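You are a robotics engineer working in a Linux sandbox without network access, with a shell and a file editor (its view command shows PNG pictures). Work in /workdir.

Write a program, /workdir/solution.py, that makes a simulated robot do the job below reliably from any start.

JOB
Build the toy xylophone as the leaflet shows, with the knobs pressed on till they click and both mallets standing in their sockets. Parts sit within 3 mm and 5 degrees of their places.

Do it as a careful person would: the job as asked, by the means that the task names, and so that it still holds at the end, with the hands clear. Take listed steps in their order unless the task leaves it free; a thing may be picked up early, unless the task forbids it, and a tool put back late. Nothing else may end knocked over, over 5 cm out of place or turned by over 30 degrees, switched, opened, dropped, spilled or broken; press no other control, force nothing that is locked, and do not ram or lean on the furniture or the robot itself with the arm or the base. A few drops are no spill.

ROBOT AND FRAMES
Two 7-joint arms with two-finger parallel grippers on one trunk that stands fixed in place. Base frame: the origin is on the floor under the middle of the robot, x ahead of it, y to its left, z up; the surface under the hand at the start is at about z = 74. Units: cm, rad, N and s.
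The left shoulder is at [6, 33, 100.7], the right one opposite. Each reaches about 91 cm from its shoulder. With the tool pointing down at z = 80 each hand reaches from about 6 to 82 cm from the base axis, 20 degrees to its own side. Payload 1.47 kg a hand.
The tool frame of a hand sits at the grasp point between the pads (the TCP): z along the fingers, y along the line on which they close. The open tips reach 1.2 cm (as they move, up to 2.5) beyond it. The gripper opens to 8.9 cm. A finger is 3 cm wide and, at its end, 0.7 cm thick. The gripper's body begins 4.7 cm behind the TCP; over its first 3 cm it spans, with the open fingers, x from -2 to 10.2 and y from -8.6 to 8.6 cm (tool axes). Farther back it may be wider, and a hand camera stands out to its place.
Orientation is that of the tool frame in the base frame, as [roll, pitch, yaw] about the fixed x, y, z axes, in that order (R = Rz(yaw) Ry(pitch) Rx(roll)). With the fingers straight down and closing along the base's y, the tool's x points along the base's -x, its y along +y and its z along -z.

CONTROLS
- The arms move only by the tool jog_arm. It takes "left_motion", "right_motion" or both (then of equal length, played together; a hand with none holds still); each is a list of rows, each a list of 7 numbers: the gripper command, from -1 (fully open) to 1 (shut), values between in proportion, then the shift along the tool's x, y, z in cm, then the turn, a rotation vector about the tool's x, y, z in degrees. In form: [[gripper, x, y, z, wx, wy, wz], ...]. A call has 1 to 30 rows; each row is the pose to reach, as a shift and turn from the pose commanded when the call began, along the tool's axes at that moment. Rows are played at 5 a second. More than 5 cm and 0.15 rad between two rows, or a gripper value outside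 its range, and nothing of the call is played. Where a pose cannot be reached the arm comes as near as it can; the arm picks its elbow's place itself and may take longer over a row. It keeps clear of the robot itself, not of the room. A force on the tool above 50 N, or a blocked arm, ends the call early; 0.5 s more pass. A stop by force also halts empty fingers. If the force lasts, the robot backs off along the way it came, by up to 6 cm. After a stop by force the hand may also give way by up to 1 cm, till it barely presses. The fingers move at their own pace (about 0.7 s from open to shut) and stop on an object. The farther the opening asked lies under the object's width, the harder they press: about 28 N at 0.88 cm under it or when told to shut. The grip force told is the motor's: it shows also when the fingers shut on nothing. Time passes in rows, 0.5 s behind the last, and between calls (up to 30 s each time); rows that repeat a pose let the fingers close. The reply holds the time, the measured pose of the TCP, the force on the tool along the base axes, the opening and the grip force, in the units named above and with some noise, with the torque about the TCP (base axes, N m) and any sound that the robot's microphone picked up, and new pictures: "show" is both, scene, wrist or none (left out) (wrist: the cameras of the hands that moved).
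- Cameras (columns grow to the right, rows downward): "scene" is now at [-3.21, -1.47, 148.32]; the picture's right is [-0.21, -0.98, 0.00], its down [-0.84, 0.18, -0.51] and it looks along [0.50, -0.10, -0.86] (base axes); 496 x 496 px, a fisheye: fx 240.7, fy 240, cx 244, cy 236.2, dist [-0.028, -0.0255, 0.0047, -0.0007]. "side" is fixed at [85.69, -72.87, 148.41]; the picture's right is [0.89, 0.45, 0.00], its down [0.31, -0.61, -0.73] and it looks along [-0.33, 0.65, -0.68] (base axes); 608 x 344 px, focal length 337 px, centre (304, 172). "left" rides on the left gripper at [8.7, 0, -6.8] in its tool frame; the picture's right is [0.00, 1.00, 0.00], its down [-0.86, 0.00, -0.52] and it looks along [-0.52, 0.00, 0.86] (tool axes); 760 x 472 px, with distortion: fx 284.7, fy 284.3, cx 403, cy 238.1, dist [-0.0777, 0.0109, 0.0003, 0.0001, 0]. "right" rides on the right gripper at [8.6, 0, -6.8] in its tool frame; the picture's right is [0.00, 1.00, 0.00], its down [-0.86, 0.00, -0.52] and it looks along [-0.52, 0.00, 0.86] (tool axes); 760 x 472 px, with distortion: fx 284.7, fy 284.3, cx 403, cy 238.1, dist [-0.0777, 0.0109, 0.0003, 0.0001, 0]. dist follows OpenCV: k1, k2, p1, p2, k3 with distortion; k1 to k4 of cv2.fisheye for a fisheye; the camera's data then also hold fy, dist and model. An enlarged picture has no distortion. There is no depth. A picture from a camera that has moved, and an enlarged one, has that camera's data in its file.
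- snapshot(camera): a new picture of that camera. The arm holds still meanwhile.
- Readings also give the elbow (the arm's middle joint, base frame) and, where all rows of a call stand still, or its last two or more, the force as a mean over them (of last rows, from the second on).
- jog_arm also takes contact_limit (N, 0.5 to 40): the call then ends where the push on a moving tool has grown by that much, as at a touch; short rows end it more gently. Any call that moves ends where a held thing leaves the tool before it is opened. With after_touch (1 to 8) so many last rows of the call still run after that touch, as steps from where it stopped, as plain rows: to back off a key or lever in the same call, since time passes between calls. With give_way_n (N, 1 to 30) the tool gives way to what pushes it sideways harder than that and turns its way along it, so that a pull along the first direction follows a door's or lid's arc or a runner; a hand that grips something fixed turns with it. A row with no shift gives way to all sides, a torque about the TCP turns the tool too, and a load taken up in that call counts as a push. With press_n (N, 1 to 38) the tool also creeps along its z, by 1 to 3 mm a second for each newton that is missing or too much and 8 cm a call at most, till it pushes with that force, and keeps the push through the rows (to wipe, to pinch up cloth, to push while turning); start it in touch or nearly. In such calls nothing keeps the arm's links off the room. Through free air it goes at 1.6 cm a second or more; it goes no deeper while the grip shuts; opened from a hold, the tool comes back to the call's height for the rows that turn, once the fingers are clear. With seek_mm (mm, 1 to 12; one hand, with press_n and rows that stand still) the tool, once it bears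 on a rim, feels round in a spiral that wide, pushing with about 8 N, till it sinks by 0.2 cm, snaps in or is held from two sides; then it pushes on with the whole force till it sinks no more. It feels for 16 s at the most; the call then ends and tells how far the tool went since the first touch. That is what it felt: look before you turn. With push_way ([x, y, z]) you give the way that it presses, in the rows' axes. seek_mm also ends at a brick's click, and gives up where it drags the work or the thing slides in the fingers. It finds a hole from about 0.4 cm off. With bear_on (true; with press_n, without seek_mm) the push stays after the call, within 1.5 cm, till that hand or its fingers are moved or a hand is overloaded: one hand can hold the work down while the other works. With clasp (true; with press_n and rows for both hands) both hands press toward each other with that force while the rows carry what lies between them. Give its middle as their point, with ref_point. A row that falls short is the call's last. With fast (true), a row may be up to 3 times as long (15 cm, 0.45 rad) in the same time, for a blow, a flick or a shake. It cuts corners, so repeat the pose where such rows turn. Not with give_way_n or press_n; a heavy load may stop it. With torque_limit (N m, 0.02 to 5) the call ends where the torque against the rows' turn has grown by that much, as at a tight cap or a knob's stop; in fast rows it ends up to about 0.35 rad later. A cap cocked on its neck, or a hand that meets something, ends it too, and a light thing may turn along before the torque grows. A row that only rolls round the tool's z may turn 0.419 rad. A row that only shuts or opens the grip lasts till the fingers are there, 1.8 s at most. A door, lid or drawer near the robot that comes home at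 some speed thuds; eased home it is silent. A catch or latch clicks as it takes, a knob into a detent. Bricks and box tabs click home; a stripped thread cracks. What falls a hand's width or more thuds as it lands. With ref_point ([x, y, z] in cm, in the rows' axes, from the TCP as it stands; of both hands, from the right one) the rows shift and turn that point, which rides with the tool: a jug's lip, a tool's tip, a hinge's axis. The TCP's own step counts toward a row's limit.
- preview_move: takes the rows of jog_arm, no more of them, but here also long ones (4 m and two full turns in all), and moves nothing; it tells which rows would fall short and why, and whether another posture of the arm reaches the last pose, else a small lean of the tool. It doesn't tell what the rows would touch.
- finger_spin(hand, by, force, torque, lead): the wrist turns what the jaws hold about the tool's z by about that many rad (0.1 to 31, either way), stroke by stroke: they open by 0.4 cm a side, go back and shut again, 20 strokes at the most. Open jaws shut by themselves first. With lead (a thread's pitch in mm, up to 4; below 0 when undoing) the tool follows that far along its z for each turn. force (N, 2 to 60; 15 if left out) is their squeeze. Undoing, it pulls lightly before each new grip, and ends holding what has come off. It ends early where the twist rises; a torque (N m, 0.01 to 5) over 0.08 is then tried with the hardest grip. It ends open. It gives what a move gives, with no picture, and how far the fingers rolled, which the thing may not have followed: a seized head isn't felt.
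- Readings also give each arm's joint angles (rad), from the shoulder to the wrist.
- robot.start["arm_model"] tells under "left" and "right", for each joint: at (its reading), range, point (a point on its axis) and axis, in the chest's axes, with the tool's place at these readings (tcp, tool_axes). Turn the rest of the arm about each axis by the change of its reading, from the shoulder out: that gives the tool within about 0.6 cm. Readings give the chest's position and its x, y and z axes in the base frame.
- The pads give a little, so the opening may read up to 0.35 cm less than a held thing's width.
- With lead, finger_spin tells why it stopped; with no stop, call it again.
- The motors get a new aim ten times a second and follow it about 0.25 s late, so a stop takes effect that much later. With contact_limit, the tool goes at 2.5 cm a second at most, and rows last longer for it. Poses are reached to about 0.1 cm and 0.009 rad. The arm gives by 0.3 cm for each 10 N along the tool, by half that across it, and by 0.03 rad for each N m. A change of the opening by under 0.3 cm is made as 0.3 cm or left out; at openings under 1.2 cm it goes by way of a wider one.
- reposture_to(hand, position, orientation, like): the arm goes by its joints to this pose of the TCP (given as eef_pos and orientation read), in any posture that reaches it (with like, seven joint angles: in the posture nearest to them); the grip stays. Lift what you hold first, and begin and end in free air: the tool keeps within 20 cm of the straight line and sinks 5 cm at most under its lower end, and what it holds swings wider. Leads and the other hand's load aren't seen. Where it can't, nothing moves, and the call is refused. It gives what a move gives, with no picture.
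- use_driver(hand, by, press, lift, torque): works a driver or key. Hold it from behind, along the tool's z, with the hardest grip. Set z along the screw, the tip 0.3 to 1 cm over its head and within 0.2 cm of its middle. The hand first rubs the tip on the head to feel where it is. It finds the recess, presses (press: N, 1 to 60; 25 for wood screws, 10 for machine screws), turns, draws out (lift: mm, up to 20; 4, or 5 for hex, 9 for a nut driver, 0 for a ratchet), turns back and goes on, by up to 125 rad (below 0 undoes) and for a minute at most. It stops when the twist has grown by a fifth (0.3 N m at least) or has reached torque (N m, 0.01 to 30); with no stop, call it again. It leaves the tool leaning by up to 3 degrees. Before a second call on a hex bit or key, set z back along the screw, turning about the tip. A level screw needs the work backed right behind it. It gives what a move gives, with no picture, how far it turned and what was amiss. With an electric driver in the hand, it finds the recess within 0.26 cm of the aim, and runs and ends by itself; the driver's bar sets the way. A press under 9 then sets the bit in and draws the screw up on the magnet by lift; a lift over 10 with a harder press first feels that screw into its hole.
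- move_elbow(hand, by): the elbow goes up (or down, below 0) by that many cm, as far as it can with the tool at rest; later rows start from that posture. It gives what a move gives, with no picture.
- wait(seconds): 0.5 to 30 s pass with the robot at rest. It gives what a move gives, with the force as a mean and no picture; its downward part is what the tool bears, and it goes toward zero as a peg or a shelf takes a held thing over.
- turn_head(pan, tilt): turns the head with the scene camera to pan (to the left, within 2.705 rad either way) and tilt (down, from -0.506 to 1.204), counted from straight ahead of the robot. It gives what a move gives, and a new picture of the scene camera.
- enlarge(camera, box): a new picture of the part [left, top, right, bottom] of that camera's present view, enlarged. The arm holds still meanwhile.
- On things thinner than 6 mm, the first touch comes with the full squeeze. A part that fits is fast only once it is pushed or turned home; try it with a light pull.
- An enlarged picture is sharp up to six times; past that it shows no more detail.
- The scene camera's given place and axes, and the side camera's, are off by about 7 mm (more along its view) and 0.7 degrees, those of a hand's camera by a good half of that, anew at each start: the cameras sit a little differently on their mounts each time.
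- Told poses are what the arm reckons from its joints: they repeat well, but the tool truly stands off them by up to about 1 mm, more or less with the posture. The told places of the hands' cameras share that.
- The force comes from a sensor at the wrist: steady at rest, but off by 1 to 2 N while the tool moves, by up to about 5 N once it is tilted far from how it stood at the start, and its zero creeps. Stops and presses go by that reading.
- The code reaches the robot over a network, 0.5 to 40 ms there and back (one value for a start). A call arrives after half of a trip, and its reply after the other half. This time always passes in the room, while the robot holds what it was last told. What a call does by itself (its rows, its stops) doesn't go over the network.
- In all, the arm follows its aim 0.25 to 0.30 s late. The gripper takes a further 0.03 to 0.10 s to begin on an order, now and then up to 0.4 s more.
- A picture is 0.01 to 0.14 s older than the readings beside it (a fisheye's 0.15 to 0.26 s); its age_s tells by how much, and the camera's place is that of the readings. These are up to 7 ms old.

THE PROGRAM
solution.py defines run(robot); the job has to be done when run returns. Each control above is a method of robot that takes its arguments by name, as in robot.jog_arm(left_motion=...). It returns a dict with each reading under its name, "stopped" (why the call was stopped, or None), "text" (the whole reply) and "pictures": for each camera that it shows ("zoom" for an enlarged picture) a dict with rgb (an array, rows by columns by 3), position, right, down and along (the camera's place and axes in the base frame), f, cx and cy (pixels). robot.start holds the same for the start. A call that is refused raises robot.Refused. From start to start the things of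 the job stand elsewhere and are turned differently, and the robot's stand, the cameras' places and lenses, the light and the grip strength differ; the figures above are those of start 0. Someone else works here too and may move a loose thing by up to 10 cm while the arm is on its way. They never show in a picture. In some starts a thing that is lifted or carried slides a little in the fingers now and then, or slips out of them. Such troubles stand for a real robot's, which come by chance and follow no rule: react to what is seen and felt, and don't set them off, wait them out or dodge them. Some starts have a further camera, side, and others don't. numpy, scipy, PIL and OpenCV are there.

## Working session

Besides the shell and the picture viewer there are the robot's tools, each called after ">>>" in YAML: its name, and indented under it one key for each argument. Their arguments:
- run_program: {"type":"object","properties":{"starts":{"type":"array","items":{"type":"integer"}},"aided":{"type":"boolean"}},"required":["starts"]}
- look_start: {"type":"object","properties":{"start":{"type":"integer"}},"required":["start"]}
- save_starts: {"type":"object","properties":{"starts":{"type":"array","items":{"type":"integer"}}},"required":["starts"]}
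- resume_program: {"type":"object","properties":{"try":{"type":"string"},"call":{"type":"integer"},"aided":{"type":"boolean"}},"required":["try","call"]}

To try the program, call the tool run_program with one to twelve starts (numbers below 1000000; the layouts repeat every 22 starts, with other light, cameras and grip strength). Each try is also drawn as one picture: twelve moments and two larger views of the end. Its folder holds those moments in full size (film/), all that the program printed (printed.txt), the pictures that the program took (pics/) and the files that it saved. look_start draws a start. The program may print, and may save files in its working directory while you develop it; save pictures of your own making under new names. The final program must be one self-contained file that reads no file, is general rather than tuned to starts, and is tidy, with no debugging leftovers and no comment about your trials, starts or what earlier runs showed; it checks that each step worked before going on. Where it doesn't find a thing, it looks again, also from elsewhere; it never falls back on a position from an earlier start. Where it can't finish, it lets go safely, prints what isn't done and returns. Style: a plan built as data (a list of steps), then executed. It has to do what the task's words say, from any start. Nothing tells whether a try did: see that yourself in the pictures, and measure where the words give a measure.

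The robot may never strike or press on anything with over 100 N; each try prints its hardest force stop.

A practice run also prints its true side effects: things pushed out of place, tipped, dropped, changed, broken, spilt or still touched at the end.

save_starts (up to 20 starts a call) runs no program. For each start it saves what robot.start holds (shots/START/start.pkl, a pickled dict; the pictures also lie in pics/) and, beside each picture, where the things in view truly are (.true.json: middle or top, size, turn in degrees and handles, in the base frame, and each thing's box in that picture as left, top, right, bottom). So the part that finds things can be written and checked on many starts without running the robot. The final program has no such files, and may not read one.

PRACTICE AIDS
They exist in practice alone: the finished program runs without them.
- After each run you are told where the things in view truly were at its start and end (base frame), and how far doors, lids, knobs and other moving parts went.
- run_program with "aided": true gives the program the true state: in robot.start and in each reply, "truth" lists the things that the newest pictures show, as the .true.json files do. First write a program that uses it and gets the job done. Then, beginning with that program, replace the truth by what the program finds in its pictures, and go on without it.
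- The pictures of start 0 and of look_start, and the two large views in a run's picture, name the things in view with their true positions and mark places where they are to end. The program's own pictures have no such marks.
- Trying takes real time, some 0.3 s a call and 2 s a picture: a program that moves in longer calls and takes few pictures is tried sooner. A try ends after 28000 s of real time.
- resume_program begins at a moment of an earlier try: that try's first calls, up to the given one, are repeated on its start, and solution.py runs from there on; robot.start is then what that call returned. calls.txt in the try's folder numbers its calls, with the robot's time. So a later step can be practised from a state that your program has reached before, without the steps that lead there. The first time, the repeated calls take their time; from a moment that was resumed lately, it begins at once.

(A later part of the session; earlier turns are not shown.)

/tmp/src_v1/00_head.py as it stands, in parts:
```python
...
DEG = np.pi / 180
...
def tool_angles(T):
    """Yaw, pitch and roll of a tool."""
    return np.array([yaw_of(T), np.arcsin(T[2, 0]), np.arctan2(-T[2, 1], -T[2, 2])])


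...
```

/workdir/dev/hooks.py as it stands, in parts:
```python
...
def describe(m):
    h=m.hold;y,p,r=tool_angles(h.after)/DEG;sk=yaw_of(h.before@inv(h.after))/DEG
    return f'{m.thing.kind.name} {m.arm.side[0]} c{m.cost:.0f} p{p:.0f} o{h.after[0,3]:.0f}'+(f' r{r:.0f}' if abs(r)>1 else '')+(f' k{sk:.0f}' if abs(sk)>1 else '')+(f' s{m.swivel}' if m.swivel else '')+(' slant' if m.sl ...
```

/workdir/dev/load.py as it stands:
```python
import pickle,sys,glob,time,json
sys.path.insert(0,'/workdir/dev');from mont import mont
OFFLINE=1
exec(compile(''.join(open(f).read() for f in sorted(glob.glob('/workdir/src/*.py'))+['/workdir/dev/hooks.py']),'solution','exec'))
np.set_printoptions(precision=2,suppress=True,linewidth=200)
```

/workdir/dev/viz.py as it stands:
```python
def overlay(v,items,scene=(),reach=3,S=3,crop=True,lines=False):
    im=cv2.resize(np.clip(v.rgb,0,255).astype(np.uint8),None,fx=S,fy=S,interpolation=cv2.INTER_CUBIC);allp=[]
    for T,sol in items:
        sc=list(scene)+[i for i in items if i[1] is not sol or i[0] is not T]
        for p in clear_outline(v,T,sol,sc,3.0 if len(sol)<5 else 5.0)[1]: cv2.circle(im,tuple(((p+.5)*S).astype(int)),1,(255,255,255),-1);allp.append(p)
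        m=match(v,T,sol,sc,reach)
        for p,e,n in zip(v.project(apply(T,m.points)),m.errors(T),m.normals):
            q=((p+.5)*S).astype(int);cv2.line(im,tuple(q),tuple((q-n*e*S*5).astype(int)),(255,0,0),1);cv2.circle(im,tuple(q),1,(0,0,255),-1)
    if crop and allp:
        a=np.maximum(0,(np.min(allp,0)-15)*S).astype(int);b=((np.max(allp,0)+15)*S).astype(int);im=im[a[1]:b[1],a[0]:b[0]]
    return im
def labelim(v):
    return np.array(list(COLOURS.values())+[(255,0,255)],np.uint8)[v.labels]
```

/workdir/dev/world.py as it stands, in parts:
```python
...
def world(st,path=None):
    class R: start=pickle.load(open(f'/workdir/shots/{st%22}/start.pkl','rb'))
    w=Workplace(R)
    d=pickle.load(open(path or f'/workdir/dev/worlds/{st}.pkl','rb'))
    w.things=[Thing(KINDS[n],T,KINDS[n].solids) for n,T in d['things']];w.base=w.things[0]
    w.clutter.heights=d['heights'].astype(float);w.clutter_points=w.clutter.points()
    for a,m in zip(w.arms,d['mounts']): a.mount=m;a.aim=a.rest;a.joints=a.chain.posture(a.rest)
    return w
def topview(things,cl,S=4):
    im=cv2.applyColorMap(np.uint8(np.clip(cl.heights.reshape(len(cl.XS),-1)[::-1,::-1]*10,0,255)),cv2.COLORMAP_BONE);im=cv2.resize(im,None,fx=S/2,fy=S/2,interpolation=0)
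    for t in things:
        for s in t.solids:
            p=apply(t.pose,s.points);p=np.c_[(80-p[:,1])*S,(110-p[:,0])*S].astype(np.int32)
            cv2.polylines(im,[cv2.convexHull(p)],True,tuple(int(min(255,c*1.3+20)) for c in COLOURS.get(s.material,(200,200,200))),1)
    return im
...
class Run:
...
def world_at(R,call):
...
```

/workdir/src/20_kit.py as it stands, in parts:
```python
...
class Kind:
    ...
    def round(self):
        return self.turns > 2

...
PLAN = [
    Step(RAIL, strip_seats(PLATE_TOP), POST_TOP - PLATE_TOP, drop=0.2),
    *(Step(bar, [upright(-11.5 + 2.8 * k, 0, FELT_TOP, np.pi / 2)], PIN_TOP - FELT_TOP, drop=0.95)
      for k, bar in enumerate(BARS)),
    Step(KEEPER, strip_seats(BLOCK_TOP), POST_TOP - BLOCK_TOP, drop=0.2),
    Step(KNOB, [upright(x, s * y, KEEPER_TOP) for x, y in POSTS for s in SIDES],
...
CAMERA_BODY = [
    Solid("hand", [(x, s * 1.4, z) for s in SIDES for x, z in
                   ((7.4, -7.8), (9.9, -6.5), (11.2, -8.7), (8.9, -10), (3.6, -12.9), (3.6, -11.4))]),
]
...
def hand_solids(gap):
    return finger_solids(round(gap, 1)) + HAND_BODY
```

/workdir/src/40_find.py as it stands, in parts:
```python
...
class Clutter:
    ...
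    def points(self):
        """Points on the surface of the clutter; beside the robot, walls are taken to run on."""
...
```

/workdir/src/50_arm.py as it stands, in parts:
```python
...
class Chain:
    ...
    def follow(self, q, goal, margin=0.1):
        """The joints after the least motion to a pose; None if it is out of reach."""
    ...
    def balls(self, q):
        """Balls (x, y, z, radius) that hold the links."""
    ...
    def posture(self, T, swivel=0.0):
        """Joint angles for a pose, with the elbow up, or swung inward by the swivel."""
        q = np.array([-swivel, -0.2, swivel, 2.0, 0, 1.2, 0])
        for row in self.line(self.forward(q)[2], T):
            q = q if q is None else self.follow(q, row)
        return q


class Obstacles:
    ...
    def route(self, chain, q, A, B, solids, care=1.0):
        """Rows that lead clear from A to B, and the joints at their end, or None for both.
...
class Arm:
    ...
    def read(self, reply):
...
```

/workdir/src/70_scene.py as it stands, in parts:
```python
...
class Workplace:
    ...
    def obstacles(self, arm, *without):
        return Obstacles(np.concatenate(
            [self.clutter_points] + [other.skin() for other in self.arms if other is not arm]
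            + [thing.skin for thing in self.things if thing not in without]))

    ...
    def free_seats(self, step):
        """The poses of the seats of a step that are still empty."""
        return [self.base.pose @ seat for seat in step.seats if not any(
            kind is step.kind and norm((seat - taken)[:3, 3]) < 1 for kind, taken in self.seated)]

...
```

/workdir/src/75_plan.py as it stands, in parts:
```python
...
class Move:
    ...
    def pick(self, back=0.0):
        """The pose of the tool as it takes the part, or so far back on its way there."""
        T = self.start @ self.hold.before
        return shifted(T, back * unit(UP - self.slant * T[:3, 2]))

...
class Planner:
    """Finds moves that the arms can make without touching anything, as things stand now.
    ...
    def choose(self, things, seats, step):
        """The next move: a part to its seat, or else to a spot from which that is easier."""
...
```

>>> run_program:
  starts: [22,23,24,25,29,38]
  aided: true

```text
start 22: the program ran to its end; ended at 360 s after 167 calls; force stops 0; side effects: none; picture: runs/014_start22/film.png
truly, at the start (base frame, cm): xylophone base middle [45.3, -2.7, 77.2], turned -156.0 degrees; brown rail middle [69.1, 14.4, 75.5], turned -94.0 degrees; brown rail middle [70.7, -19.7, 75.5], turned -91.0 degrees; red bar middle [40.5, 18.9, 74.5], turned -86.0 degrees; orange bar middle [56.5, -35.4, 74.5], turned -89.0 degrees; yellow bar middle [87.5, 26.6, 74.5], turned -29.0 degrees; green bar middle [54.7, 41.5, 74.5], turned 65.0 degrees; teal bar middle [52.0, -45.2, 74.5], turned -59.0 degrees; blue bar middle [60.0, -24.8, 74.5], turned -84.0 degrees; purple bar middle [59.4, 30.1, 74.5], turned 141.0 degrees; pink bar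 middle [49.4, -30.7, 74.5], turned -86.0 degrees; white keeper strip middle [74.4, 13.1, 74.5], turned -89.0 degrees; white keeper strip middle [75.8, -19.0, 74.5], turned -93.0 degrees; mallet middle [67.4, -39.3, 82.0], turned 97.0 degrees; mallet middle [72.9, -38.7, 82.0], turned 97.0 degrees; black knob middle [59.9, 18.0, 74.8], turned 140.0 degrees
truly, at the end (base frame, cm): xylophone base middle [45.3, -2.7, 77.2], turned -156.0 degrees; brown rail middle [45.4, 1.2, 77.1], turned 28.0 degrees; brown rail middle [48.3, -5.1, 77.1], turned -160.0 degrees; red bar middle [55.8, 2.0, 77.4], turned -155.0 degrees; orange bar middle [53.2, 0.9, 77.4], turned 24.0 degrees; yellow bar middle [65.1, 12.0, 74.5], turned -173.0 degrees; green bar middle [54.7, 41.5, 74.5], turned 65.0 degrees; teal bar middle [52.0, -45.2, 74.5], turned -59.0 degrees; blue bar middle [60.0, -24.8, 74.5], turned -84.0 degrees; purple bar middle [59.4, 30.1, 74.5], turned 141.0 degrees; pink bar middle [49.4, -30.7, 74.5], turned -86.0 degrees; white keeper strip middle [74.4, 13.1, 74.5], turned -89.0 degrees; white keeper strip middle [75.8, -19.0, 74.5], turned -93.0 degrees; mallet middle [67.4, -39.3, 82.0], turned 97.0 degrees; mallet middle [72.9, -38.7, 82.0], turned 97.0 degrees; black knob middle [59.9, 18.0, 74.8], turned 140.0 degrees
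Setback: dropped on purpose.
Setback: the left arm finds no clear way.
Setback: the left arm finds no clear way.
Setback: the left arm finds no clear way.
Setback: the left arm finds no clear way.
Setback: the left arm finds no clear way.
Setback: the left arm finds no clear way.
Setback: the left arm finds no clear way.
Setback: the left arm finds no clear way.
Setback: the left arm finds no clear way.
Setback: the left arm finds no clear way.
Stopped: no yellow bar could be fitted. Not fitted: yellow bar, green bar, teal bar, blue bar, purple bar, pink bar, keeper strip, knob, mallet

start 23: the program ran to its end; ended at 2303 s after 1099 calls; force stops 0; side effects: none; picture: runs/014_start23/film.png
truly, at the start (base frame, cm): xylophone base middle [55.8, -3.6, 77.2], turned -93.0 degrees; brown rail middle [70.1, 17.4, 75.5], turned -87.0 degrees; brown rail middle [66.6, -13.2, 75.5], turned -89.0 degrees; red bar middle [53.7, 23.0, 74.5], turned -93.0 degrees; orange bar middle [44.0, -32.5, 74.5], turned -97.0 degrees; yellow bar middle [51.3, 46.1, 74.5], turned 116.0 degrees; green bar middle [57.7, 17.1, 74.5], turned -95.0 degrees; teal bar middle [54.7, -42.6, 74.5], turned 71.0 degrees; blue bar middle [48.3, -25.6, 74.5], turned -98.0 degrees; purple bar middle [49.3, 32.0, 74.5], turned -101.0 degrees; pink bar middle [83.2, -26.2, 74.5], turned 91.0 degrees; white keeper strip middle [77.6, 8.1, 74.5], turned -89.0 degrees; white keeper strip middle [72.2, -18.8, 74.5], turned -85.0 degrees; mallet middle [72.0, -40.3, 82.0], turned 84.0 degrees; mallet middle [77.6, -40.9, 82.0], turned 84.0 degrees; black knob middle [66.0, 42.8, 74.8], turned 113.0 degrees
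truly, at the end (base frame, cm): xylophone base middle [55.9, -3.7, 77.2], turned -93.0 degrees; brown rail middle [52.6, -1.8, 77.1], turned -89.0 degrees; brown rail middle [59.5, -2.1, 77.1], turned -97.0 degrees; red bar middle [56.5, 7.8, 77.4], turned -93.0 degrees; orange bar middle [56.3, 5.0, 77.4], turned -93.0 degrees; yellow bar middle [56.3, 2.2, 77.4], turned 87.0 degrees; green bar middle [56.1, -0.6, 77.4], turned -93.0 degrees; teal bar middle [56.0, -3.4, 77.4], turned 87.0 degrees; blue bar middle [55.8, -6.2, 77.4], turned -92.0 degrees; purple bar middle [55.7, -8.9, 77.4], turned -92.0 degrees; pink bar middle [55.5, -11.8, 77.4], turned 87.0 degrees; white keeper strip middle [52.5, -1.8, 79.0], turned -89.0 degrees; white keeper strip middle [59.4, -2.1, 79.0], turned -97.0 degrees; mallet middle [53.1, -18.1, 83.1], turned 100.0 degrees; mallet middle [57.3, -18.2, 83.1], turned 37.0 degrees; black knob middle [52.3, 11.0, 80.4], turned -109.0 degrees
Setback: dropped on purpose.
Setback: the fingers did not get hold of the blue bar.
Setback: dropped on purpose.
A knob was pressed with 40 N, but no click was heard.
Setback: dropped on purpose.
Setback: dropped on purpose.
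Setback: dropped on purpose.
Setback: the knob does not go into its seat.
Setback: dropped on purpose.
Setback: no mallet was found within reach.
The xylophone is built.

start 24: the program ran to its end; ended at 1993 s after 950 calls; force stops 0; side effects: none; picture: runs/014_start24/film.png
truly, at the start (base frame, cm): xylophone base middle [57.7, -4.0, 77.2], turned -86.0 degrees; brown rail middle [53.5, 37.3, 75.5], turned 15.0 degrees; brown rail middle [68.9, -20.0, 75.5], turned -92.0 degrees; red bar middle [47.5, 23.1, 74.5], turned -84.0 degrees; orange bar middle [60.9, -32.9, 74.5], turned 0.0 degrees; yellow bar middle [50.6, 29.3, 74.5], turned 97.0 degrees; green bar middle [54.5, 16.6, 74.5], turned -85.0 degrees; teal bar middle [42.2, -42.6, 74.5], turned 64.0 degrees; blue bar middle [40.5, -16.8, 74.5], turned -121.0 degrees; purple bar middle [64.7, 22.2, 74.5], turned 1.0 degrees; pink bar middle [89.7, -42.6, 74.5], turned 99.0 degrees; white keeper strip middle [73.9, 11.6, 74.5], turned -89.0 degrees; white keeper strip middle [74.0, -19.7, 74.5], turned -87.0 degrees; mallet middle [69.4, -39.1, 82.0], turned 94.0 degrees; mallet middle [75.0, -38.6, 82.0], turned 94.0 degrees; black knob middle [71.5, 42.4, 74.8], turned -63.0 degrees
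truly, at the end (base frame, cm): xylophone base middle [55.5, -28.6, 77.2], turned -81.0 degrees; brown rail middle [51.8, -27.4, 77.1], turned -77.0 degrees; brown rail middle [58.6, -26.3, 77.1], turned -85.0 degrees; red bar middle [53.7, -17.1, 77.4], turned -81.0 degrees; orange bar middle [54.1, -19.9, 77.4], turned -81.0 degrees; yellow bar middle [54.6, -22.7, 77.4], turned 99.0 degrees; green bar middle [55.1, -25.4, 77.4], turned -81.0 degrees; teal bar middle [55.5, -28.2, 77.4], turned 99.0 degrees; blue bar middle [56.0, -30.9, 77.4], turned -81.0 degrees; purple bar middle [56.4, -33.7, 77.4], turned 99.0 degrees; pink bar middle [56.9, -36.5, 77.4], turned 99.0 degrees; white keeper strip middle [51.8, -27.4, 79.0], turned 103.0 degrees; white keeper strip middle [58.6, -26.3, 79.0], turned 95.0 degrees; mallet middle [56.2, -43.4, 83.1], turned 114.0 degrees; mallet middle [84.8, -49.9, 82.0], turned 60.0 degrees; black knob middle [57.4, -13.6, 80.4], turned -144.0 degrees
Setback: dropped on purpose.
A knob was pressed with 40 N, but no click was heard.
Setback: dropped on purpose.
A knob was pressed with 40 N, but no click was heard.
Setback: dropped on purpose.
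Setback: the left arm finds no clear way.
Setback: no mallet was found within reach.
Setback: no mallet was found within reach.
Setback: no mallet was found within reach.
Setback: no mallet was found within reach.
Setback: dropped on purpose.
Setback: no mallet was found within reach.
Setback: no mallet was found within reach.
Stopped: no mallet could be fitted. Not fitted: mallet

start 25: the program ran to its end; ended at 2405 s after 996 calls; force stops 0; side effects: none; picture: runs/014_start25/film.png
truly, at the start (base frame, cm): xylophone base middle [57.7, 10.3, 77.2], turned -83.0 degrees; brown rail middle [69.7, 23.0, 75.5], turned -89.0 degrees; brown rail middle [70.7, -7.6, 75.5], turned -91.0 degrees; red bar middle [52.8, 33.6, 74.5], turned -90.0 degrees; orange bar middle [45.7, -28.3, 74.5], turned -76.0 degrees; yellow bar middle [73.6, 56.4, 74.5], turned -91.0 degrees; green bar middle [83.7, 37.4, 74.5], turned -141.0 degrees; teal bar middle [36.7, -34.9, 74.5], turned 89.0 degrees; blue bar middle [40.4, -9.1, 74.5], turned -58.0 degrees; purple bar middle [52.6, 41.3, 74.5], turned 81.0 degrees; pink bar middle [74.7, -39.3, 74.5], turned -138.0 degrees; white keeper strip middle [73.4, 24.0, 74.5], turned -92.0 degrees; white keeper strip middle [74.9, -5.4, 74.5], turned -85.0 degrees; mallet middle [67.7, -27.5, 82.0], turned 78.0 degrees; mallet middle [73.1, -28.7, 82.0], turned 78.0 degrees; black knob middle [67.5, 40.3, 74.8], turned 31.0 degrees
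truly, at the end (base frame, cm): xylophone base middle [57.7, 10.3, 77.2], turned -84.0 degrees; brown rail middle [61.0, 12.3, 77.1], turned -88.0 degrees; brown rail middle [54.1, 11.5, 77.1], turned -80.0 degrees; red bar middle [56.5, 21.6, 77.4], turned -84.0 degrees; orange bar middle [56.8, 18.9, 77.4], turned -84.0 degrees; yellow bar middle [57.1, 16.1, 77.4], turned -84.0 degrees; green bar middle [57.3, 13.3, 77.4], turned -84.0 degrees; teal bar middle [57.7, 10.5, 77.4], turned 97.0 degrees; blue bar middle [57.9, 7.8, 77.4], turned -84.0 degrees; purple bar middle [58.3, 5.0, 77.4], turned 97.0 degrees; pink bar middle [58.7, 2.2, 77.4], turned -83.0 degrees; white keeper strip middle [59.0, 11.5, 78.7], turned -83.0 degrees; white keeper strip middle [54.1, 11.6, 79.0], turned -80.0 degrees; mallet middle [67.7, -27.5, 82.0], turned 78.0 degrees; mallet middle [73.1, -28.7, 82.0], turned 78.0 degrees; black knob middle [61.3, 41.0, 74.8], turned -152.0 degrees
Setback: dropped on purpose.
Setback: the rail is not where it was.
Setback: the rail is not where it was.
Setback: the rail is not where it was.
Setback: the rail is not where it was.
Setback: the rail is not where it was.
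Setback: the rail is not where it was.
Setback: the rail is not where it was.
Setback: dropped on purpose.
Setback: the keeper strip does not go into its seat.
Setback: the keeper strip does not go into its seat.
Setback: the base is not where it was.
Setback: the base is not where it was.
Setback: the base is not where it was.
Setback: the base is not where it was.
Setback: the base is not where it was.
Setback: the base is not where it was.
Stopped: no keeper strip could be fitted. Not fitted: keeper strip, knob, mallet

start 29: the program ran to its end; ended at 1299 s after 625 calls; force stops 0; side effects: none; picture: runs/014_start29/film.png
truly, at the start (base frame, cm): xylophone base middle [54.6, -6.1, 77.2], turned -101.0 degrees; brown rail middle [70.6, 12.7, 75.5], turned -91.0 degrees; brown rail middle [68.0, -21.0, 75.5], turned -88.0 degrees; red bar middle [57.3, 15.9, 74.5], turned -98.0 degrees; orange bar middle [51.3, -41.1, 74.5], turned -84.0 degrees; yellow bar middle [57.9, 38.7, 74.5], turned -79.0 degrees; green bar middle [65.2, 29.3, 74.5], turned 90.0 degrees; teal bar middle [38.3, -48.1, 74.5], turned -76.0 degrees; blue bar middle [56.1, -27.5, 74.5], turned -95.0 degrees; purple bar middle [77.7, 39.4, 74.5], turned -170.0 degrees; pink bar middle [51.0, -32.4, 74.5], turned -89.0 degrees; white keeper strip middle [75.2, 6.4, 74.5], turned -88.0 degrees; white keeper strip middle [74.0, -24.4, 74.5], turned -85.0 degrees; mallet middle [71.4, -43.0, 82.0], turned 86.0 degrees; mallet middle [77.0, -43.4, 82.0], turned 86.0 degrees; black knob middle [44.6, 19.1, 74.8], turned -44.0 degrees
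truly, at the end (base frame, cm): xylophone base middle [54.6, -6.0, 77.2], turned -101.0 degrees; brown rail middle [58.4, -5.0, 77.1], turned -105.0 degrees; brown rail middle [51.6, -3.7, 77.1], turned 83.0 degrees; red bar middle [56.9, 5.2, 77.4], turned -101.0 degrees; orange bar middle [56.3, 2.5, 77.4], turned -102.0 degrees; yellow bar middle [55.8, -0.2, 77.4], turned -101.0 degrees; green bar middle [55.3, -2.9, 77.4], turned 79.0 degrees; teal bar middle [54.8, -5.7, 77.4], turned -101.0 degrees; blue bar middle [54.1, -8.4, 77.4], turned -101.0 degrees; purple bar middle [53.7, -11.1, 77.4], turned 79.0 degrees; pink bar middle [53.1, -13.9, 77.4], turned -101.0 degrees; white keeper strip middle [51.6, -3.7, 79.0], turned 83.0 degrees; white keeper strip middle [58.4, -5.1, 79.0], turned -105.0 degrees; mallet middle [53.8, -21.1, 83.1], turned 53.0 degrees; mallet middle [50.0, -20.0, 83.1], turned -48.0 degrees; black knob middle [53.2, 9.0, 80.6], turned -162.0 degrees
Setback: dropped on purpose.
Setback: the left arm was stopped: stopped in row 16 (left hand): the arm was blocked; the commanded pose is now the measured one.
Setback: the left arm was stopped: stopped in row 4 (left hand): the arm was blocked; the commanded pose is now the measured one.
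A knob was pressed with 40 N, but no click was heard.
A knob was pressed with 40 N, but no click was heard.
Setback: dropped on purpose.
The xylophone is built.

start 38: the program ran to its end; ended at 1231 s after 596 calls; force stops 0; side effects: none; picture: runs/014_start38/film.png
truly, at the start (base frame, cm): xylophone base middle [57.5, -2.5, 77.2], turned -97.0 degrees; brown rail middle [69.3, 17.9, 75.5], turned -89.0 degrees; brown rail middle [70.7, -16.8, 75.5], turned -90.0 degrees; red bar middle [40.0, 18.6, 74.5], turned 96.0 degrees; orange bar middle [51.4, -32.3, 74.5], turned 178.0 degrees; yellow bar middle [50.3, 40.6, 74.5], turned -60.0 degrees; green bar middle [56.9, 19.8, 74.5], turned -74.0 degrees; teal bar middle [81.5, -40.9, 74.5], turned 5.0 degrees; blue bar middle [62.6, -26.9, 74.5], turned -95.0 degrees; purple bar middle [64.4, 32.1, 74.5], turned -173.0 degrees; pink bar middle [71.9, -46.1, 74.5], turned 90.0 degrees; white keeper strip middle [74.9, 14.3, 74.5], turned -93.0 degrees; white keeper strip middle [75.0, -19.3, 74.5], turned -87.0 degrees; mallet middle [70.0, -40.3, 82.0], turned 95.0 degrees; mallet middle [75.6, -39.8, 82.0], turned 95.0 degrees; black knob middle [88.8, 37.1, 74.8], turned 100.0 degrees
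truly, at the end (base frame, cm): xylophone base middle [57.7, -2.6, 77.2], turned -97.0 degrees; brown rail middle [61.4, -1.3, 77.1], turned 79.0 degrees; brown rail middle [54.5, -0.4, 77.1], turned -93.0 degrees; red bar middle [59.2, 8.8, 77.4], turned 84.0 degrees; orange bar middle [58.8, 6.1, 77.4], turned 83.0 degrees; yellow bar middle [58.4, 3.4, 77.4], turned -97.0 degrees; green bar middle [58.2, 0.6, 77.4], turned -97.0 degrees; teal bar middle [57.8, -2.2, 77.4], turned 83.0 degrees; blue bar middle [57.5, -5.0, 77.4], turned -97.0 degrees; purple bar middle [57.1, -7.8, 77.4], turned -97.0 degrees; pink bar middle [56.8, -10.6, 77.4], turned 83.0 degrees; white keeper strip middle [54.4, -0.4, 79.0], turned 87.0 degrees; white keeper strip middle [61.4, -1.3, 79.0], turned 79.0 degrees; mallet middle [58.0, -17.6, 83.1], turned 62.0 degrees; mallet middle [53.6, -16.9, 83.1], turned 100.0 degrees; black knob middle [58.8, -13.9, 80.6], turned 25.0 degrees
Setback: dropped on purpose.
Setback: the fingers did not get hold of the red bar.
Setback: dropped on purpose.
A knob was pressed with 40 N, but no click was heard.
Setback: dropped on purpose.
A knob was pressed with 40 N, but no click was heard.
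A knob was pressed with 40 N, but no click was heard.
The xylophone is built.
```

```bash
cd /workdir; grep -h -B3 -A5 " tap " runs/014_start38/log.txt | grep -v "held\|base\|misfit\|MOVE\|at pick" | cut -c1-130 | head -40; echo; grep -h " tap \| press \|snap" runs/014_start{23,24,29}/log.txt | cut -c1-100
```

```text
[860|c424|s128]  lower 0.26 [-0.4  0.  -0.1]
[871|c431|s129]  tap 0.22 0.22
[873|c432|s129]  press 10 0.21 [-0.3  0.6  1.1] 0.0
[877|c433|s129]  press 20 0.21 [-0.6  0.5  2.5] 0.0
[882|c434|s129]  press 30 0.24 [-3.3  1.5  5.2] 0.0
[889|c435|s129]  press 40 0.25 [-8.7  4.8 41.6] 0.0
--
[993|c484|s145]  study [55.18 12.58 80.69] merit 0.85 [55.12 12.56 80.61] tilt 0.0 yaw 22.84 tidy False -
[1007|c489|s146]  tap 0.2 0.2
[1009|c490|s146]  press 10 0.2 [-0.3  0.1  1.1] 0.0
[1013|c491|s146]  press 20 0.19 [-1.2  0.4  2.5] 0.0
[1017|c492|s146]  press 30 0.18 [-0.6  0.2  3. ] 0.0
[1023|c493|s146]  press 40 0.19 [-4.3  1.3  6. ] 0.0
--
[1053|c509|s150]  lower 0.23 [0.2 0.3 0.1]
[1064|c516|s151]  tap 0.23 0.23
[1066|c517|s151]  press 10 0.23 [-0.8  0.2  1.6] 0.0
[1070|c518|s151]  press 20 0.22 [ 0.2 -0.2  2.2] 0.0
[1075|c519|s151]  press 30 0.21 [-0.2  0.5  3.8] 0.0
[1082|c520|s151]   ! left  ['heard: snap'] [-0.8  1.1  3.2]
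[1082|c520|s151]  press 40 0.08 [-0.8  1.1  3.2] 0.0
--
[1116|c537|s155]  lower 0.0 [-0.1  0.1  0.3]
[1127|c544|s156]  tap 0.19 0.19
[1130|c545|s156]  press 10 0.19 [-0.6  0.6  1. ] 0.0
[1134|c546|s156]  press 20 0.19 [-0.6  0.9  2.7] 0.0
[1140|c547|s156]  press 30 0.19 [-0.7  0.1  3. ] 0.0
[1147|c548|s156]  press 40 0.1 [-9.6  9.3 35.9] 0.0
--
[1217|c588|s167]  seated 0.93 0.65 0.25
[1226|c593|s168]  tap 0.02 0.02

[735|c362|s113]  tap 0.02 0.02
[872|c439|s130]  tap 0.19 0.19
[875|c440|s130]  press 10 0.18 [0.  0.6 0.8] 0.0
[878|c441|s130]  press 20 0.17 [0.  0.4 1.9] 0.0
[883|c442|s130]  press 30 0.16 [0.  1.3 3.1] 0.0
[890|c443|s130]  press 40 0.01 [0.3 0.2 0.7] 0.0
[1455|c713|s218]  tap 0.18 0.18
[1457|c714|s218]  press 10 0.17 [-1.2  2.1  1.1] 0.0
[1460|c715|s218]  press 20 0.17 [-0.8  1.8  2.6] 0.0
[1464|c716|s218]  press 30 0.17 [-0.8  1.8  2.6] 0.0
[1470|c717|s218]   ! left  ['heard: snap'] [-2.7  3.4  5.4]
[1470|c717|s218]  press 40 0.06 [-2.7  3.4  5.4] 0.0
[1510|c740|s223]  tap 0.16 0.16
[1512|c741|s223]  press 10 0.16 [-0.8  2.   0.6] 0.0
[1516|c742|s223]  press 20 0.16 [-1.   2.4  1.9] 0.0
[1522|c743|s223]  press 30 0.15 [-1.3  2.1  3.2] 0.0
[1528|c744|s223]   ! left  ['heard: snap'] [-1.5  2.2  3.3]
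[1528|c744|s223]  press 40 0.05 [-1.5  2.2  3.3] 0.0
[1946|c934|s283]  tap 0.16 0.16
[1948|c935|s283]  press 10 0.15 [-0.8 -0.5  1.6] 0.0
[1952|c936|s283]  press 20 0.15 [-1.  -0.4  3.3] 0.0
[1957|c937|s283]  press 30 0.16 [-1.8 -0.8  5. ] 0.0
[1963|c938|s283]   ! right  ['heard: snap'] [-2.7 -0.9  4.4]
[1963|c938|s283]  press 40 0.07 [-2.7 -0.9  4.4] 0.0
[2103|c1009|s305]  tap -0.04 -0.04
[222|c87|s32]  tap -0.03 -0.03
[652|c329|s93]  tap 0.24 0.24
[654|c330|s93]  press 10 0.24 [-0.5 -0.8  1.1] 0.0
[658|c331|s93]  press 20 0.22 [ 0.2 -0.5  2.2] 0.0
[662|c332|s93]  press 30 0.26 [-1.6 -1.2  4. ] 0.0
[669|c333|s93]  press 40 0.24 [-0.2 -0.9  4.1] 0.0
[709|c357|s98]  tap 0.21 0.21
[711|c358|s98]  press 10 0.21 [-0.5  0.5  1.6] 0.0
[715|c359|s98]   ! left  ['heard: snap'] [-1.1  0.7  1.5]
[715|c359|s98]  press 20 0.08 [-1.1  0.7  1.5] 0.0
[950|c476|s134]  tap 0.2 0.2
[952|c477|s134]  press 10 0.2 [-0.6  0.6  1.2] 0.0
[955|c478|s134]  press 20 0.2 [-0.8  1.1  3.2] 0.0
[960|c479|s134]  press 30 0.19 [-2.   0.8  4.5] 0.0
[965|c480|s134]   ! left  ['heard: snap'] [-1.4  0.8  3.5]
[965|c480|s134]  press 40 0.11 [-1.4  0.8  3.5] 0.0
[1013|c510|s141]  tap 0.21 0.21
[1016|c511|s141]  press 10 0.21 [-0.4  0.5  0.3] 0.0
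[1020|c512|s141]  press 20 0.19 [-0.2  0.4  1.9] 0.0
[1025|c513|s141]  press 30 0.19 [-0.2  0.4  2.8] 0.0
[1031|c514|s141]  press 40 0.12 [-12.1  13.   37. ] 0.0
[798|c390|s115]  tap 0.24 0.24
[800|c391|s115]  press 10 0.24 [-0.6 -0.3  1.7] 0.0
[804|c392|s115]  press 20 0.25 [0.4 0.4 2. ] 0.0
[809|c393|s115]  press 30 0.25 [0. 0. 3.] 0.0
[816|c394|s115]  press 40 0.23 [-1.1 -0.2  4.6] 0.0
[856|c418|s120]  tap 0.25 0.25
[858|c419|s120]  press 10 0.25 [-0.3  0.7  1.3] 0.0
[862|c420|s120]  press 20 0.24 [-1.3  1.   2.8] 0.0
[867|c421|s120]  press 30 0.23 [-1.4  0.8  4. ] 0.0
[874|c422|s120]  press 40 0.19 [-7.2  5.1 38.4] 0.0
[916|c446|s125]  tap 0.24 0.24
[919|c447|s125]  press 10 0.23 [-0.3  0.9  1.7] 0.0
[923|c448|s125]  press 20 0.25 [-0.3  0.1  2. ] 0.0
[928|c449|s125]  press 30 0.24 [-0.4  0.7  3.8] 0.0
[935|c450|s125]   ! left  ['heard: snap', 'stops so far: 2'] [-2.7  2.9  4.8]
[935|c450|s125]  press 40 0.12 [-2.7  2.9  4.8] 0.0
[977|c474|s130]  tap 0.26 0.26
[980|c475|s130]  press 10 0.26 [-0.4  1.   1.3] 0.0
[984|c476|s130]  press 20 0.25 [-1.   2.3  3.2] 0.0
[990|c477|s130]  press 30 0.25 [-0.3  0.7  2.8] 0.0
[996|c478|s130]  press 40 0.16 [-8.7 10.3 36.4] 0.0
[998|c479|s130]   ! left  ['heard: snap', 'stops so far: 2'] [-0.2  0.3 -0.1]
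[1040|c502|s136]  tap 0.05 0.05
[1289|c621|s175]  tap 0.05 0.05
```

```bash
cd /workdir && awk -F'[][|]' '$2>1030' runs/014_start24/log.txt | grep -v "held\|misfit\|   base\|leads\|at pick\|gap" | cut -c1-210 | head -50
```

```text
[1031|c514|s141]  press 40 0.12 [-12.1  13.   37. ] 0.0
[1038|c517|s141] MOVE mallet r c1 p0 o-0 69,-39 >61,-18
[1052|c525|s143] DROP mallet 10 11 [ 60.82 -18.38  96.39]
[1058|c529|s143] TROUBLE dropped on purpose
[1103|c553|s153] stock [] base 0.9 [('mallet', array([51.4,  6.5]))]
[1130|c563|s157]  study [ 64.5  -25.75  75.44] merit 0.81 [ 64.53 -25.89  75.51] tilt 93.78 yaw 122.2 tidy False true [64.6, -25.9, 75.5] t94 y-136.0
[1130|c563|s157] MOVE mallet r c2 p60 o-2 r-180 61,-20 LAY >40,-19
[1208|c598|s168] stock ['mallet'] base 0.9 []
[1229|c604|s171]   care 0.2
[1233|c606|s172]   care 0.6
[1238|c608|s172]  study [ 39.92 -11.62  74.76] merit 0.94 [ 39.95 -11.77  74.75] tilt 86.53 yaw 89.94 tidy False true [40.0, -11.8, 74.7] t87 y-12.0
[1238|c608|s172] MOVE mallet l c4 p-45 o2 40,-19 >57,-18
[1274|c625|s177]  lower 0.0 [0.  0.3 0.3]
[1278|c628|s178]  seated 0.96 0.58 0.03
[1279|c629|s178] TROUBLE the left arm finds no clear way
[1326|c653|s188] stock [] base 0.88 [('mallet', array([ 57. , -20.6])), ('mallet', array([ 55.7, -17.9]))]
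[1356|c663|s192]  study [ 74.8  -38.59  82.75] merit 0.39 [ 74.9  -38.64  81.84] tilt 0.74 yaw -13.03 tidy False true [76.3, -38.6, 82.0] t1 y107.0
[1376|c673|s196]  study [ 56.66 -18.79  83.19] merit 0.29 [ 56.61 -18.98  82.89] tilt 3.64 yaw -110.49 tidy False true [57.0, -19.9, 83.1] t3 y80.0
[1376|c673|s196] TROUBLE no mallet was found within reach
[1420|c695|s206] stock [] base 0.8 [('base', array([ 55.2, -15.9])), ('mallet holder', array([ 73.3, -38.7])), ('mallet', array([ 52. , -32.9])), ('mallet', array([ 76.2, -38.4]))]
[1420|c695|s206]   care 0.6
[1449|c705|s210]  study [ 52.3  -31.34  83.16] merit 0.36 [ 52.38 -31.43  83.02] tilt 0.02 yaw -87.73 tidy False true [53.3, -33.0, 83.1] t2 y76.0
[1470|c715|s214]  study [ 76.32 -38.66  81.57] merit 0.39 [ 77.26 -41.65  82.06] tilt 6.21 yaw 60.1 tidy False true [77.6, -41.0, 82.0] t0 y77.0
[1470|c715|s214] TROUBLE no mallet was found within reach
[1514|c737|s224] stock [] base 0.88 [('base', array([ 55.5, -18. ])), ('mallet holder', array([ 74.8, -40. ])), ('mallet', array([ 77.3, -40.9])), ('mallet', array([ 53. , -33.5]))]
[1543|c747|s228]  study [ 77.43 -40.94  81.99] merit 0.41 [ 77.51 -41.02  81.99] tilt 0.01 yaw 153.36 tidy True true [80.3, -43.5, 82.0] t0 y71.0
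[1543|c747|s228]   care 0.6
[1562|c757|s232]  study [ 53.33 -32.74  83.25] merit 0.36 [ 53.31 -33.32  83.06] tilt 0.01 yaw -85.38 tidy False true [52.7, -38.0, 83.1] t3 y75.0
[1562|c757|s232] TROUBLE no mallet was found within reach
[1606|c779|s242] stock [] base 0.56 [('base', array([ 54.5, -22.5])), ('mallet holder', array([ 77.7, -42. ])), ('mallet', array([ 80.2, -43.4])), ('mallet', array([ 51.8, -39.3]))]
[1638|c789|s246]  study [ 80.17 -43.48  82.  ] merit 0.37 [ 80.25 -43.52  81.99] tilt 0.01 yaw 76.93 tidy True true [81.4, -45.6, 82.0] t0 y63.0
[1638|c789|s246]   care 0.6
[1656|c798|s250]  study [ 52.54 -38.2   82.86] merit 0.35 [ 52.72 -38.3   83.05] tilt 0.02 yaw -87.24 tidy False true [53.5, -39.6, 83.1] t3 y78.0
[1678|c808|s254]  study [ 79.5  -12.89  76.45] merit 0.27 [ 79.52 -12.98  76.51] tilt 86.5 yaw -91.86 tidy False -
[1678|c808|s254] TROUBLE no mallet was found within reach
[1720|c830|s264] stock [] base 0.88 [('base', array([ 54.6, -24.1])), ('mallet holder', array([ 79.1, -43.7])), ('mallet', array([ 52.8, -40.9])), ('mallet', array([ 81.3, -45.5]))]
[1720|c830|s264]   care 0.2
[1735|c832|s265]   care 0.6
[1748|c839|s268]  study [ 53.41 -39.84  82.95] merit 0.31 [ 53.47 -39.76  83.21] tilt 0.01 yaw -85.78 tidy False true [54.5, -41.3, 83.1] t3 y81.0
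[1768|c848|s272]  study [ 81.27 -45.53  82.  ] merit 0.4 [ 81.38 -45.6   81.99] tilt 0.01 yaw 130.75 tidy True true [82.3, -47.0, 82.0] t1 y62.0
[1786|c857|s276]  study [ 53.09 -38.46  83.09] merit 0.59 [ 54.46 -41.59  83.06] tilt 0.02 yaw -68.58 tidy False true [54.5, -41.3, 83.1] t3 y81.0
[1786|c857|s276] MOVE mallet r c3 p-30 o2 54,-42 >54,-41
[1804|c865|s278] DROP mallet 1 2 [ 54.6  -42.78  96.04]
[1808|c869|s278] TROUBLE dropped on purpose
[1853|c892|s288] stock [] base 0.87 [('mallet holder', array([ 80. , -44.8])), ('mallet', array([ 55.3, -41.5])), ('mallet', array([ 81.8, -46.9]))]
[1853|c892|s288]   care 0.6
[1882|c901|s292]  study [ 54.5  -40.87  82.96] merit 0.25 [ 54.58 -41.01  82.99] tilt 2.58 yaw -3.41 tidy False true [55.3, -41.8, 83.1] t2 y115.0
[1903|c910|s296]  study [ 81.87 -46.81  82.  ] merit 0.35 [ 82.09 -46.97  81.99] tilt 0.01 yaw 119.62 tidy True true [83.7, -48.5, 82.0] t1 y62.0
[1903|c910|s296] TROUBLE no mallet was found within reach
[1947|c932|s306] stock [] base 0.85 [('mallet holder', array([ 81.5, -46.2])), ('mallet', array([ 83.5, -48.4])), ('mallet', array([ 54.9, -42.6]))]
```

View /workdir/runs/014_start24/film.png

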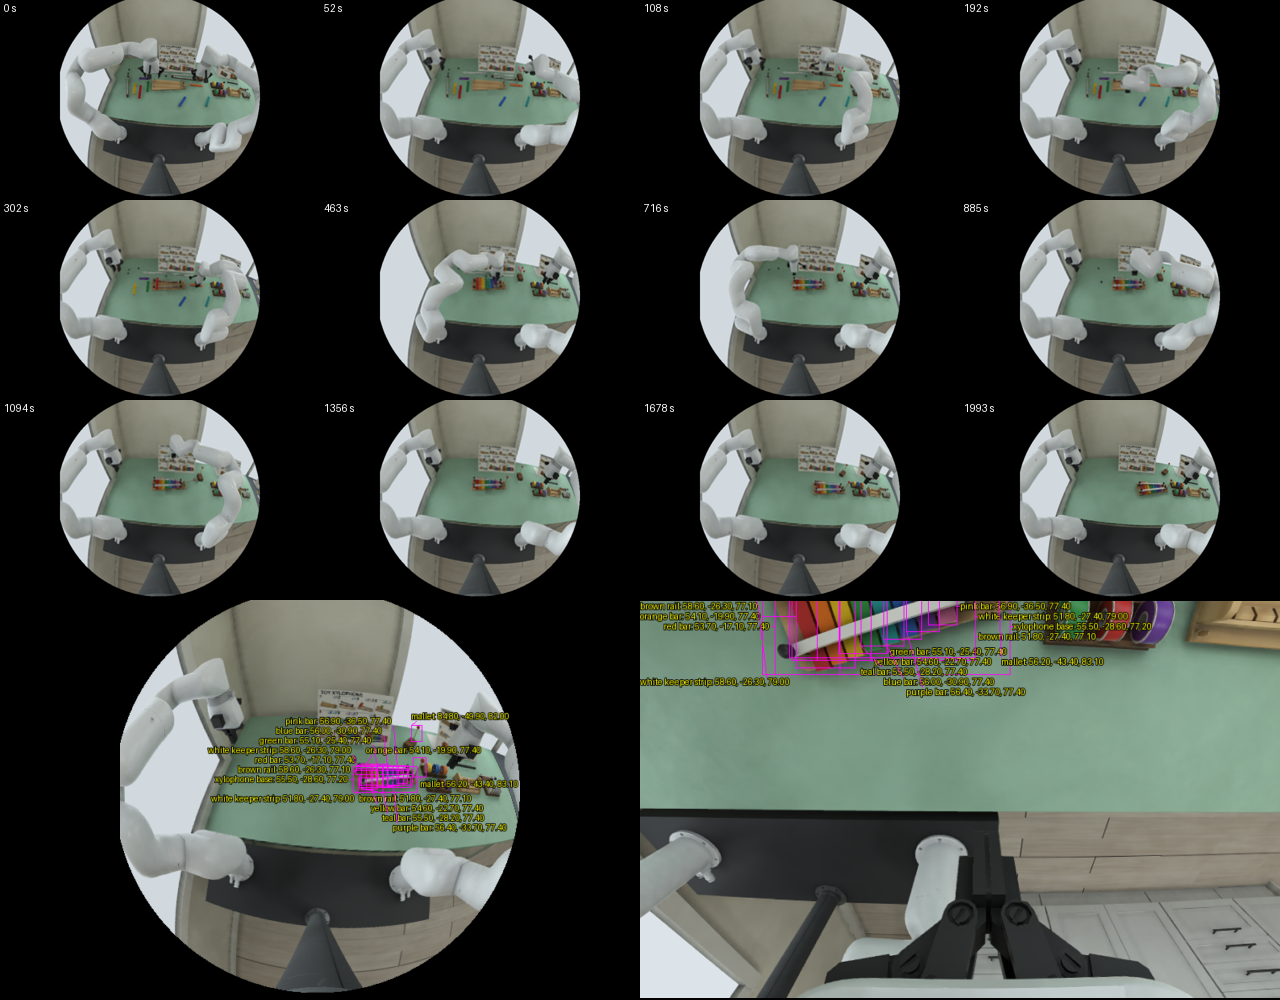

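```bash
cd /workdir && grep -B12 -m2 "finds no clear" runs/014_start22/log.txt | tail -14 | cut -c1-170; echo; grep -B6 -A3 "TROUBLE the left arm was stopped" runs/014_start29/log.txt | cut -c1-200; echo; sed -n 3,22p runs/014_start25/log.txt | cut -c1-200
```

```text
[315|c146|s48]    misfit 0.14 height 4.52
[317|c148|s49]   base 0.87 [-0.   -0.01  0.02]
[317|c148|s49]  held 0.72 [ 0.13 -0.03  0.04 -0.   -0.11 -0.  ] true [ 0.12 -0.02  0.04] t0
[317|c148|s49]    misfit 0.06 height 2.3
[320|c150|s49]  lower 0.0 [0.1 0.1 0.2]
[323|c153|s50]   base 0.82 [0.01 0.01 0.  ]
[323|c153|s50]  seated 0.86 0.02 0.03
[329|c155|s50] MOVE yellow bar l c8 p39 o-1 r-13 k-12 87,27 LAY >65,12
[340|c158|s51]  at pick 0.87 [ 0.02 -0.06 -0.01  0.01  0.01 -0.09] [0.01 0.02]
[345|c161|s51]  gap 2.48 [ 0.1 -0.4 -0.8]
[360|c167|s51]   swing left [ 2.58 -1.08 -2.23  1.49 -0.08  0.93 -1.41]
[360|c167|s51] TROUBLE the left arm finds no clear way
[360|c167|s51]   swing left [ 2.58 -1.08 -2.23  1.49 -0.08  0.93 -1.41]
[360|c167|s51] TROUBLE the left arm finds no clear way

[476|c232|s72]    misfit 0.02 height 2.34
[479|c234|s72]  lower 0.0 [-0.4 -0.1 -0.1]
[482|c237|s73]   base 0.76 [-0.01  0.01 -0.  ]
[482|c237|s73]  seated 0.78 0.06 0.01
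[487|c239|s73] MOVE purple bar l c4 p-20 o0 78,39 LAY >30,36
[499|c241|s73]   ! left stopped in row 16 (left hand): the arm was blocked; the commanded pose is now the measured one ['the left forearm leant on something, up to 66 N', 'stops so far: 1'] [-0.5  0.4
[499|c241|s73] TROUBLE the left arm was stopped: stopped in row 16 (left hand): the arm was blocked; the commanded pose is now the measured one
[501|c242|s73]   ! left stopped in row 4 (left hand): the arm was blocked; the commanded pose is now the measured one ['the left forearm leant on something, up to 29 N', 'stops so far: 2'] [-0.4  0.4 
[501|c242|s73] TROUBLE the left arm was stopped: stopped in row 4 (left hand): the arm was blocked; the commanded pose is now the measured one
[505|c243|s73]   ! left  ['the left forearm leant on something, up to 11 N', 'stops so far: 2'] [-0.3  0.3  0. ]
[506|c244|s73]   ! left  ['stops so far: 2'] [-0.3  0.3 -0.2]
[509|c245|s74]   ! left  ['stops so far: 2'] [-0.3  0.4 -0.3]

[89|c36|s15] stock [] base 0.97 []
[89|c36|s15] MOVE rail r c4 p10 o4 71,-8 >54,12
[100|c39|s16]  at pick 0.94 [ 0.3   0.01  0.01 -0.02  0.01 -0.21] [0.01 0.02]
[105|c42|s16]  gap 1.4 [0.  0.1 0.3]
[108|c44|s17]  held 0.88 [-0.02 -0.09  0.06  0.1  -0.19 -0.5 ] true [0.05 0.13 0.13] t0
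[108|c44|s17] DROP rail 5 12 [63.4   4.82 87.37]
[113|c48|s17] TROUBLE dropped on purpose
[161|c72|s27] stock ['rail'] base 0.97 []
[161|c72|s27]  leads 0.72@[66.  1. 75.] 0.33@[ 55. -52.  75.] 0.20@[ 62. -60.  75.] 0.06@[ 51. -55.  75.] 0.05@[ 55. -45.  75.] 0.04@[ 54. -57.  75.] 0.03@[ 62. -42.  79.] 0.03@[54. 11. 77.]
[209|c82|s31]   base 0.91 [-0.02 -0.02 -0.1 ]
[209|c82|s31]  study [66.01  0.95 74.7 ] merit 0.85 [65.92  0.89 74.7 ] tilt 90.0 yaw 92.28 tidy False true [66.0, 0.9, 74.7] t90 y-88.0
[209|c82|s31] MOVE rail r c5 p90 o13 r-63 s0.7 64,1 LAY >49,-6
[222|c86|s32]  at pick 0.29 [-0.29 -0.21  0.   -0.   -0.    2.59] [0.04 0.03]
[222|c86|s32] TROUBLE the rail is not where it was
[268|c110|s42] stock ['rail'] base 0.95 []
[268|c110|s42]  leads 0.76@[66.  1. 75.] 0.24@[ 56. -43.  75.] 0.08@[ 56. -51.  75.] 0.07@[48. 62. 80.] 0.05@[ 53. -48.  75.] 0.03@[ 54. -50.  75.] 0.03@[ 58. -50.  75.] 0.03@[ 54. -56.  75.]
[307|c120|s46]   base 0.93 [-0.04  0.01 -0.1 ]
[307|c120|s46]  study [66.06  0.95 74.7 ] merit 0.84 [65.91  0.89 74.7 ] tilt 90.0 yaw 92.24 tidy False true [66.0, 0.9, 74.7] t90 y-88.0
[307|c120|s46] MOVE rail r c5 p90 o13 r-63 s0.7 64,1 LAY >49,-6
[320|c124|s47]  at pick 0.27 [-0.3  -0.23  0.    0.    0.    2.69] [0.05 0.03]
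```

```bash
cd /workdir && cat > /tmp/t2.py <<'EOF'
exec(open('/workdir/dev/world.py').read())
R=Run('014_start29');w=world_at(R,239);a=w.arms[0]
print([ (k,s['call'],s['q']) for k,s in enumerate(R.shots) if 73<=k<=75])
s=PLAN[7];P=Planner(w);m=P.choose([t for t in w.things if t.kind is s.kind],w.free_seats(s),s);print(describe(m),tool_angles(m.pick())/DEG,m.pick()[:3,3])
ob=w.obstacles(a);q=a.joints;print(q,a.chain.posture(a.rest))
rows,_=ob.route(a.chain,q,a.aim,m.pick(6),hand_solids(m.opening)+CAMERA_BODY)
for i,T in enumerate(rows):
    q=a.chain.follow(q,T);b=a.chain.balls(q);d,j=ob.tree.query(b[:,:3]);k=np.argmin(d-b[:,3]);km=np.argmax(b[:,1]+b[:,3])
    if i>8: print(i+1,T[:3,3],q,'ball',k,round(d[k]-b[k,3],1),ob.points[j[k]],'ymax',km,b[km])
im=topview(w.things,w.clutter);Image.fromarray(im).save('dev/a.png')
EOF
python3 /tmp/t2.py | cut -c1-220; ls runs/014_start29/film; sed -n 241,243p runs/014_start29/calls.txt
```

```text
[(73, 237, array([ 0.34,  0.27,  0.2 ,  2.13, -0.3 ,  0.63,  0.95])), (74, 244, array([ 0.01, -0.43, -0.01,  2.08, -0.  ,  1.5 ,  0.  ])), (75, 246, array([-0.01, -0.53, -0.18,  2.59,  0.02,  0.55, -0.21]))]
purple bar l c4 p-20 o0 78,39 LAY >30,36 [100.27 -20.    -0.  ] [77.76 39.44 77.09]
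[ 0.02 -0.43 -0.01  2.07 -0.01  1.49  0.01] [ 0.   -0.43  0.    2.07  0.    1.49  0.  ]
10 [60.35 36.38 97.25] [-0.08  0.35 -0.04  1.55  0.15  1.37  0.77] ball 18 3.8 [ 52.   53.5 122. ] ymax 18 [ 54.43  45.7  121.61   4.4 ]
11 [62.77 36.8  95.65] [-0.09  0.45 -0.05  1.45  0.19  1.37  0.86] ball 17 3.1 [ 52.   53.5 121. ] ymax 18 [ 56.52  46.64 119.73   4.4 ]
12 [65.19 37.23 94.06] [-0.1   0.55 -0.06  1.35  0.23  1.37  0.95] ball 17 2.8 [ 52.   53.5 119. ] ymax 18 [ 58.48  47.58 117.79   4.4 ]
13 [67.61 37.65 92.46] [-0.11  0.65 -0.07  1.25  0.28  1.37  1.04] ball 17 3.2 [ 52.   53.5 117. ] ymax 18 [ 60.3   48.51 115.79   4.4 ]
14 [70.03 38.07 90.87] [-0.13  0.75 -0.08  1.14  0.32  1.37  1.13] ball 16 3.5 [ 52.   53.5 116. ] ymax 18 [ 62.    49.39 113.74   4.4 ]
15 [72.45 38.5  89.27] [-0.14  0.85 -0.08  1.01  0.36  1.37  1.23] ball 10 3.0 [ 39.   53.5 122. ] ymax 18 [ 63.59  50.23 111.62   4.4 ]
16 [74.86 38.92 87.68] [-0.15  0.97 -0.08  0.86  0.4   1.38  1.34] ball 9 2.3 [ 38.5  53.5 120. ] ymax 18 [ 65.1   51.03 109.44   4.4 ]
17 [77.28 39.34 86.09] [-0.17  1.12 -0.08  0.66  0.43  1.4   1.46] ball 9 1.5 [ 38.5  53.5 116. ] ymax 18 [ 66.56  51.81 107.18   4.4 ]
18 [77.28 39.34 86.09] [-0.17  1.12 -0.08  0.66  0.43  1.4   1.46] ball 9 1.5 [ 38.5  53.5 116. ] ymax 18 [ 66.56  51.81 107.18   4.4 ]
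19 [77.76 39.44 83.09] [-0.17  1.19 -0.08  0.61  0.43  1.37  1.45] ball 9 1.3 [ 38.5  53.5 114. ] ymax 18 [ 67.02  51.85 104.21   4.4 ]
20 [77.76 39.44 83.09] [-0.17  1.19 -0.08  0.61  0.43  1.37  1.45] ball 9 1.3 [ 38.5  53.5 114. ] ymax 18 [ 67.02  51.85 104.21   4.4 ]
00_0s.png
01_41s.png
02_96s.png
03_135s.png
04_219s.png
05_306s.png
06_472s.png
07_654s.png
08_809s.png
09_947s.png
10_1168s.png
11_1299s.png
241 499.3 s jog_arm
242 500.6 s jog_arm
243 504.8 s jog_arm
```

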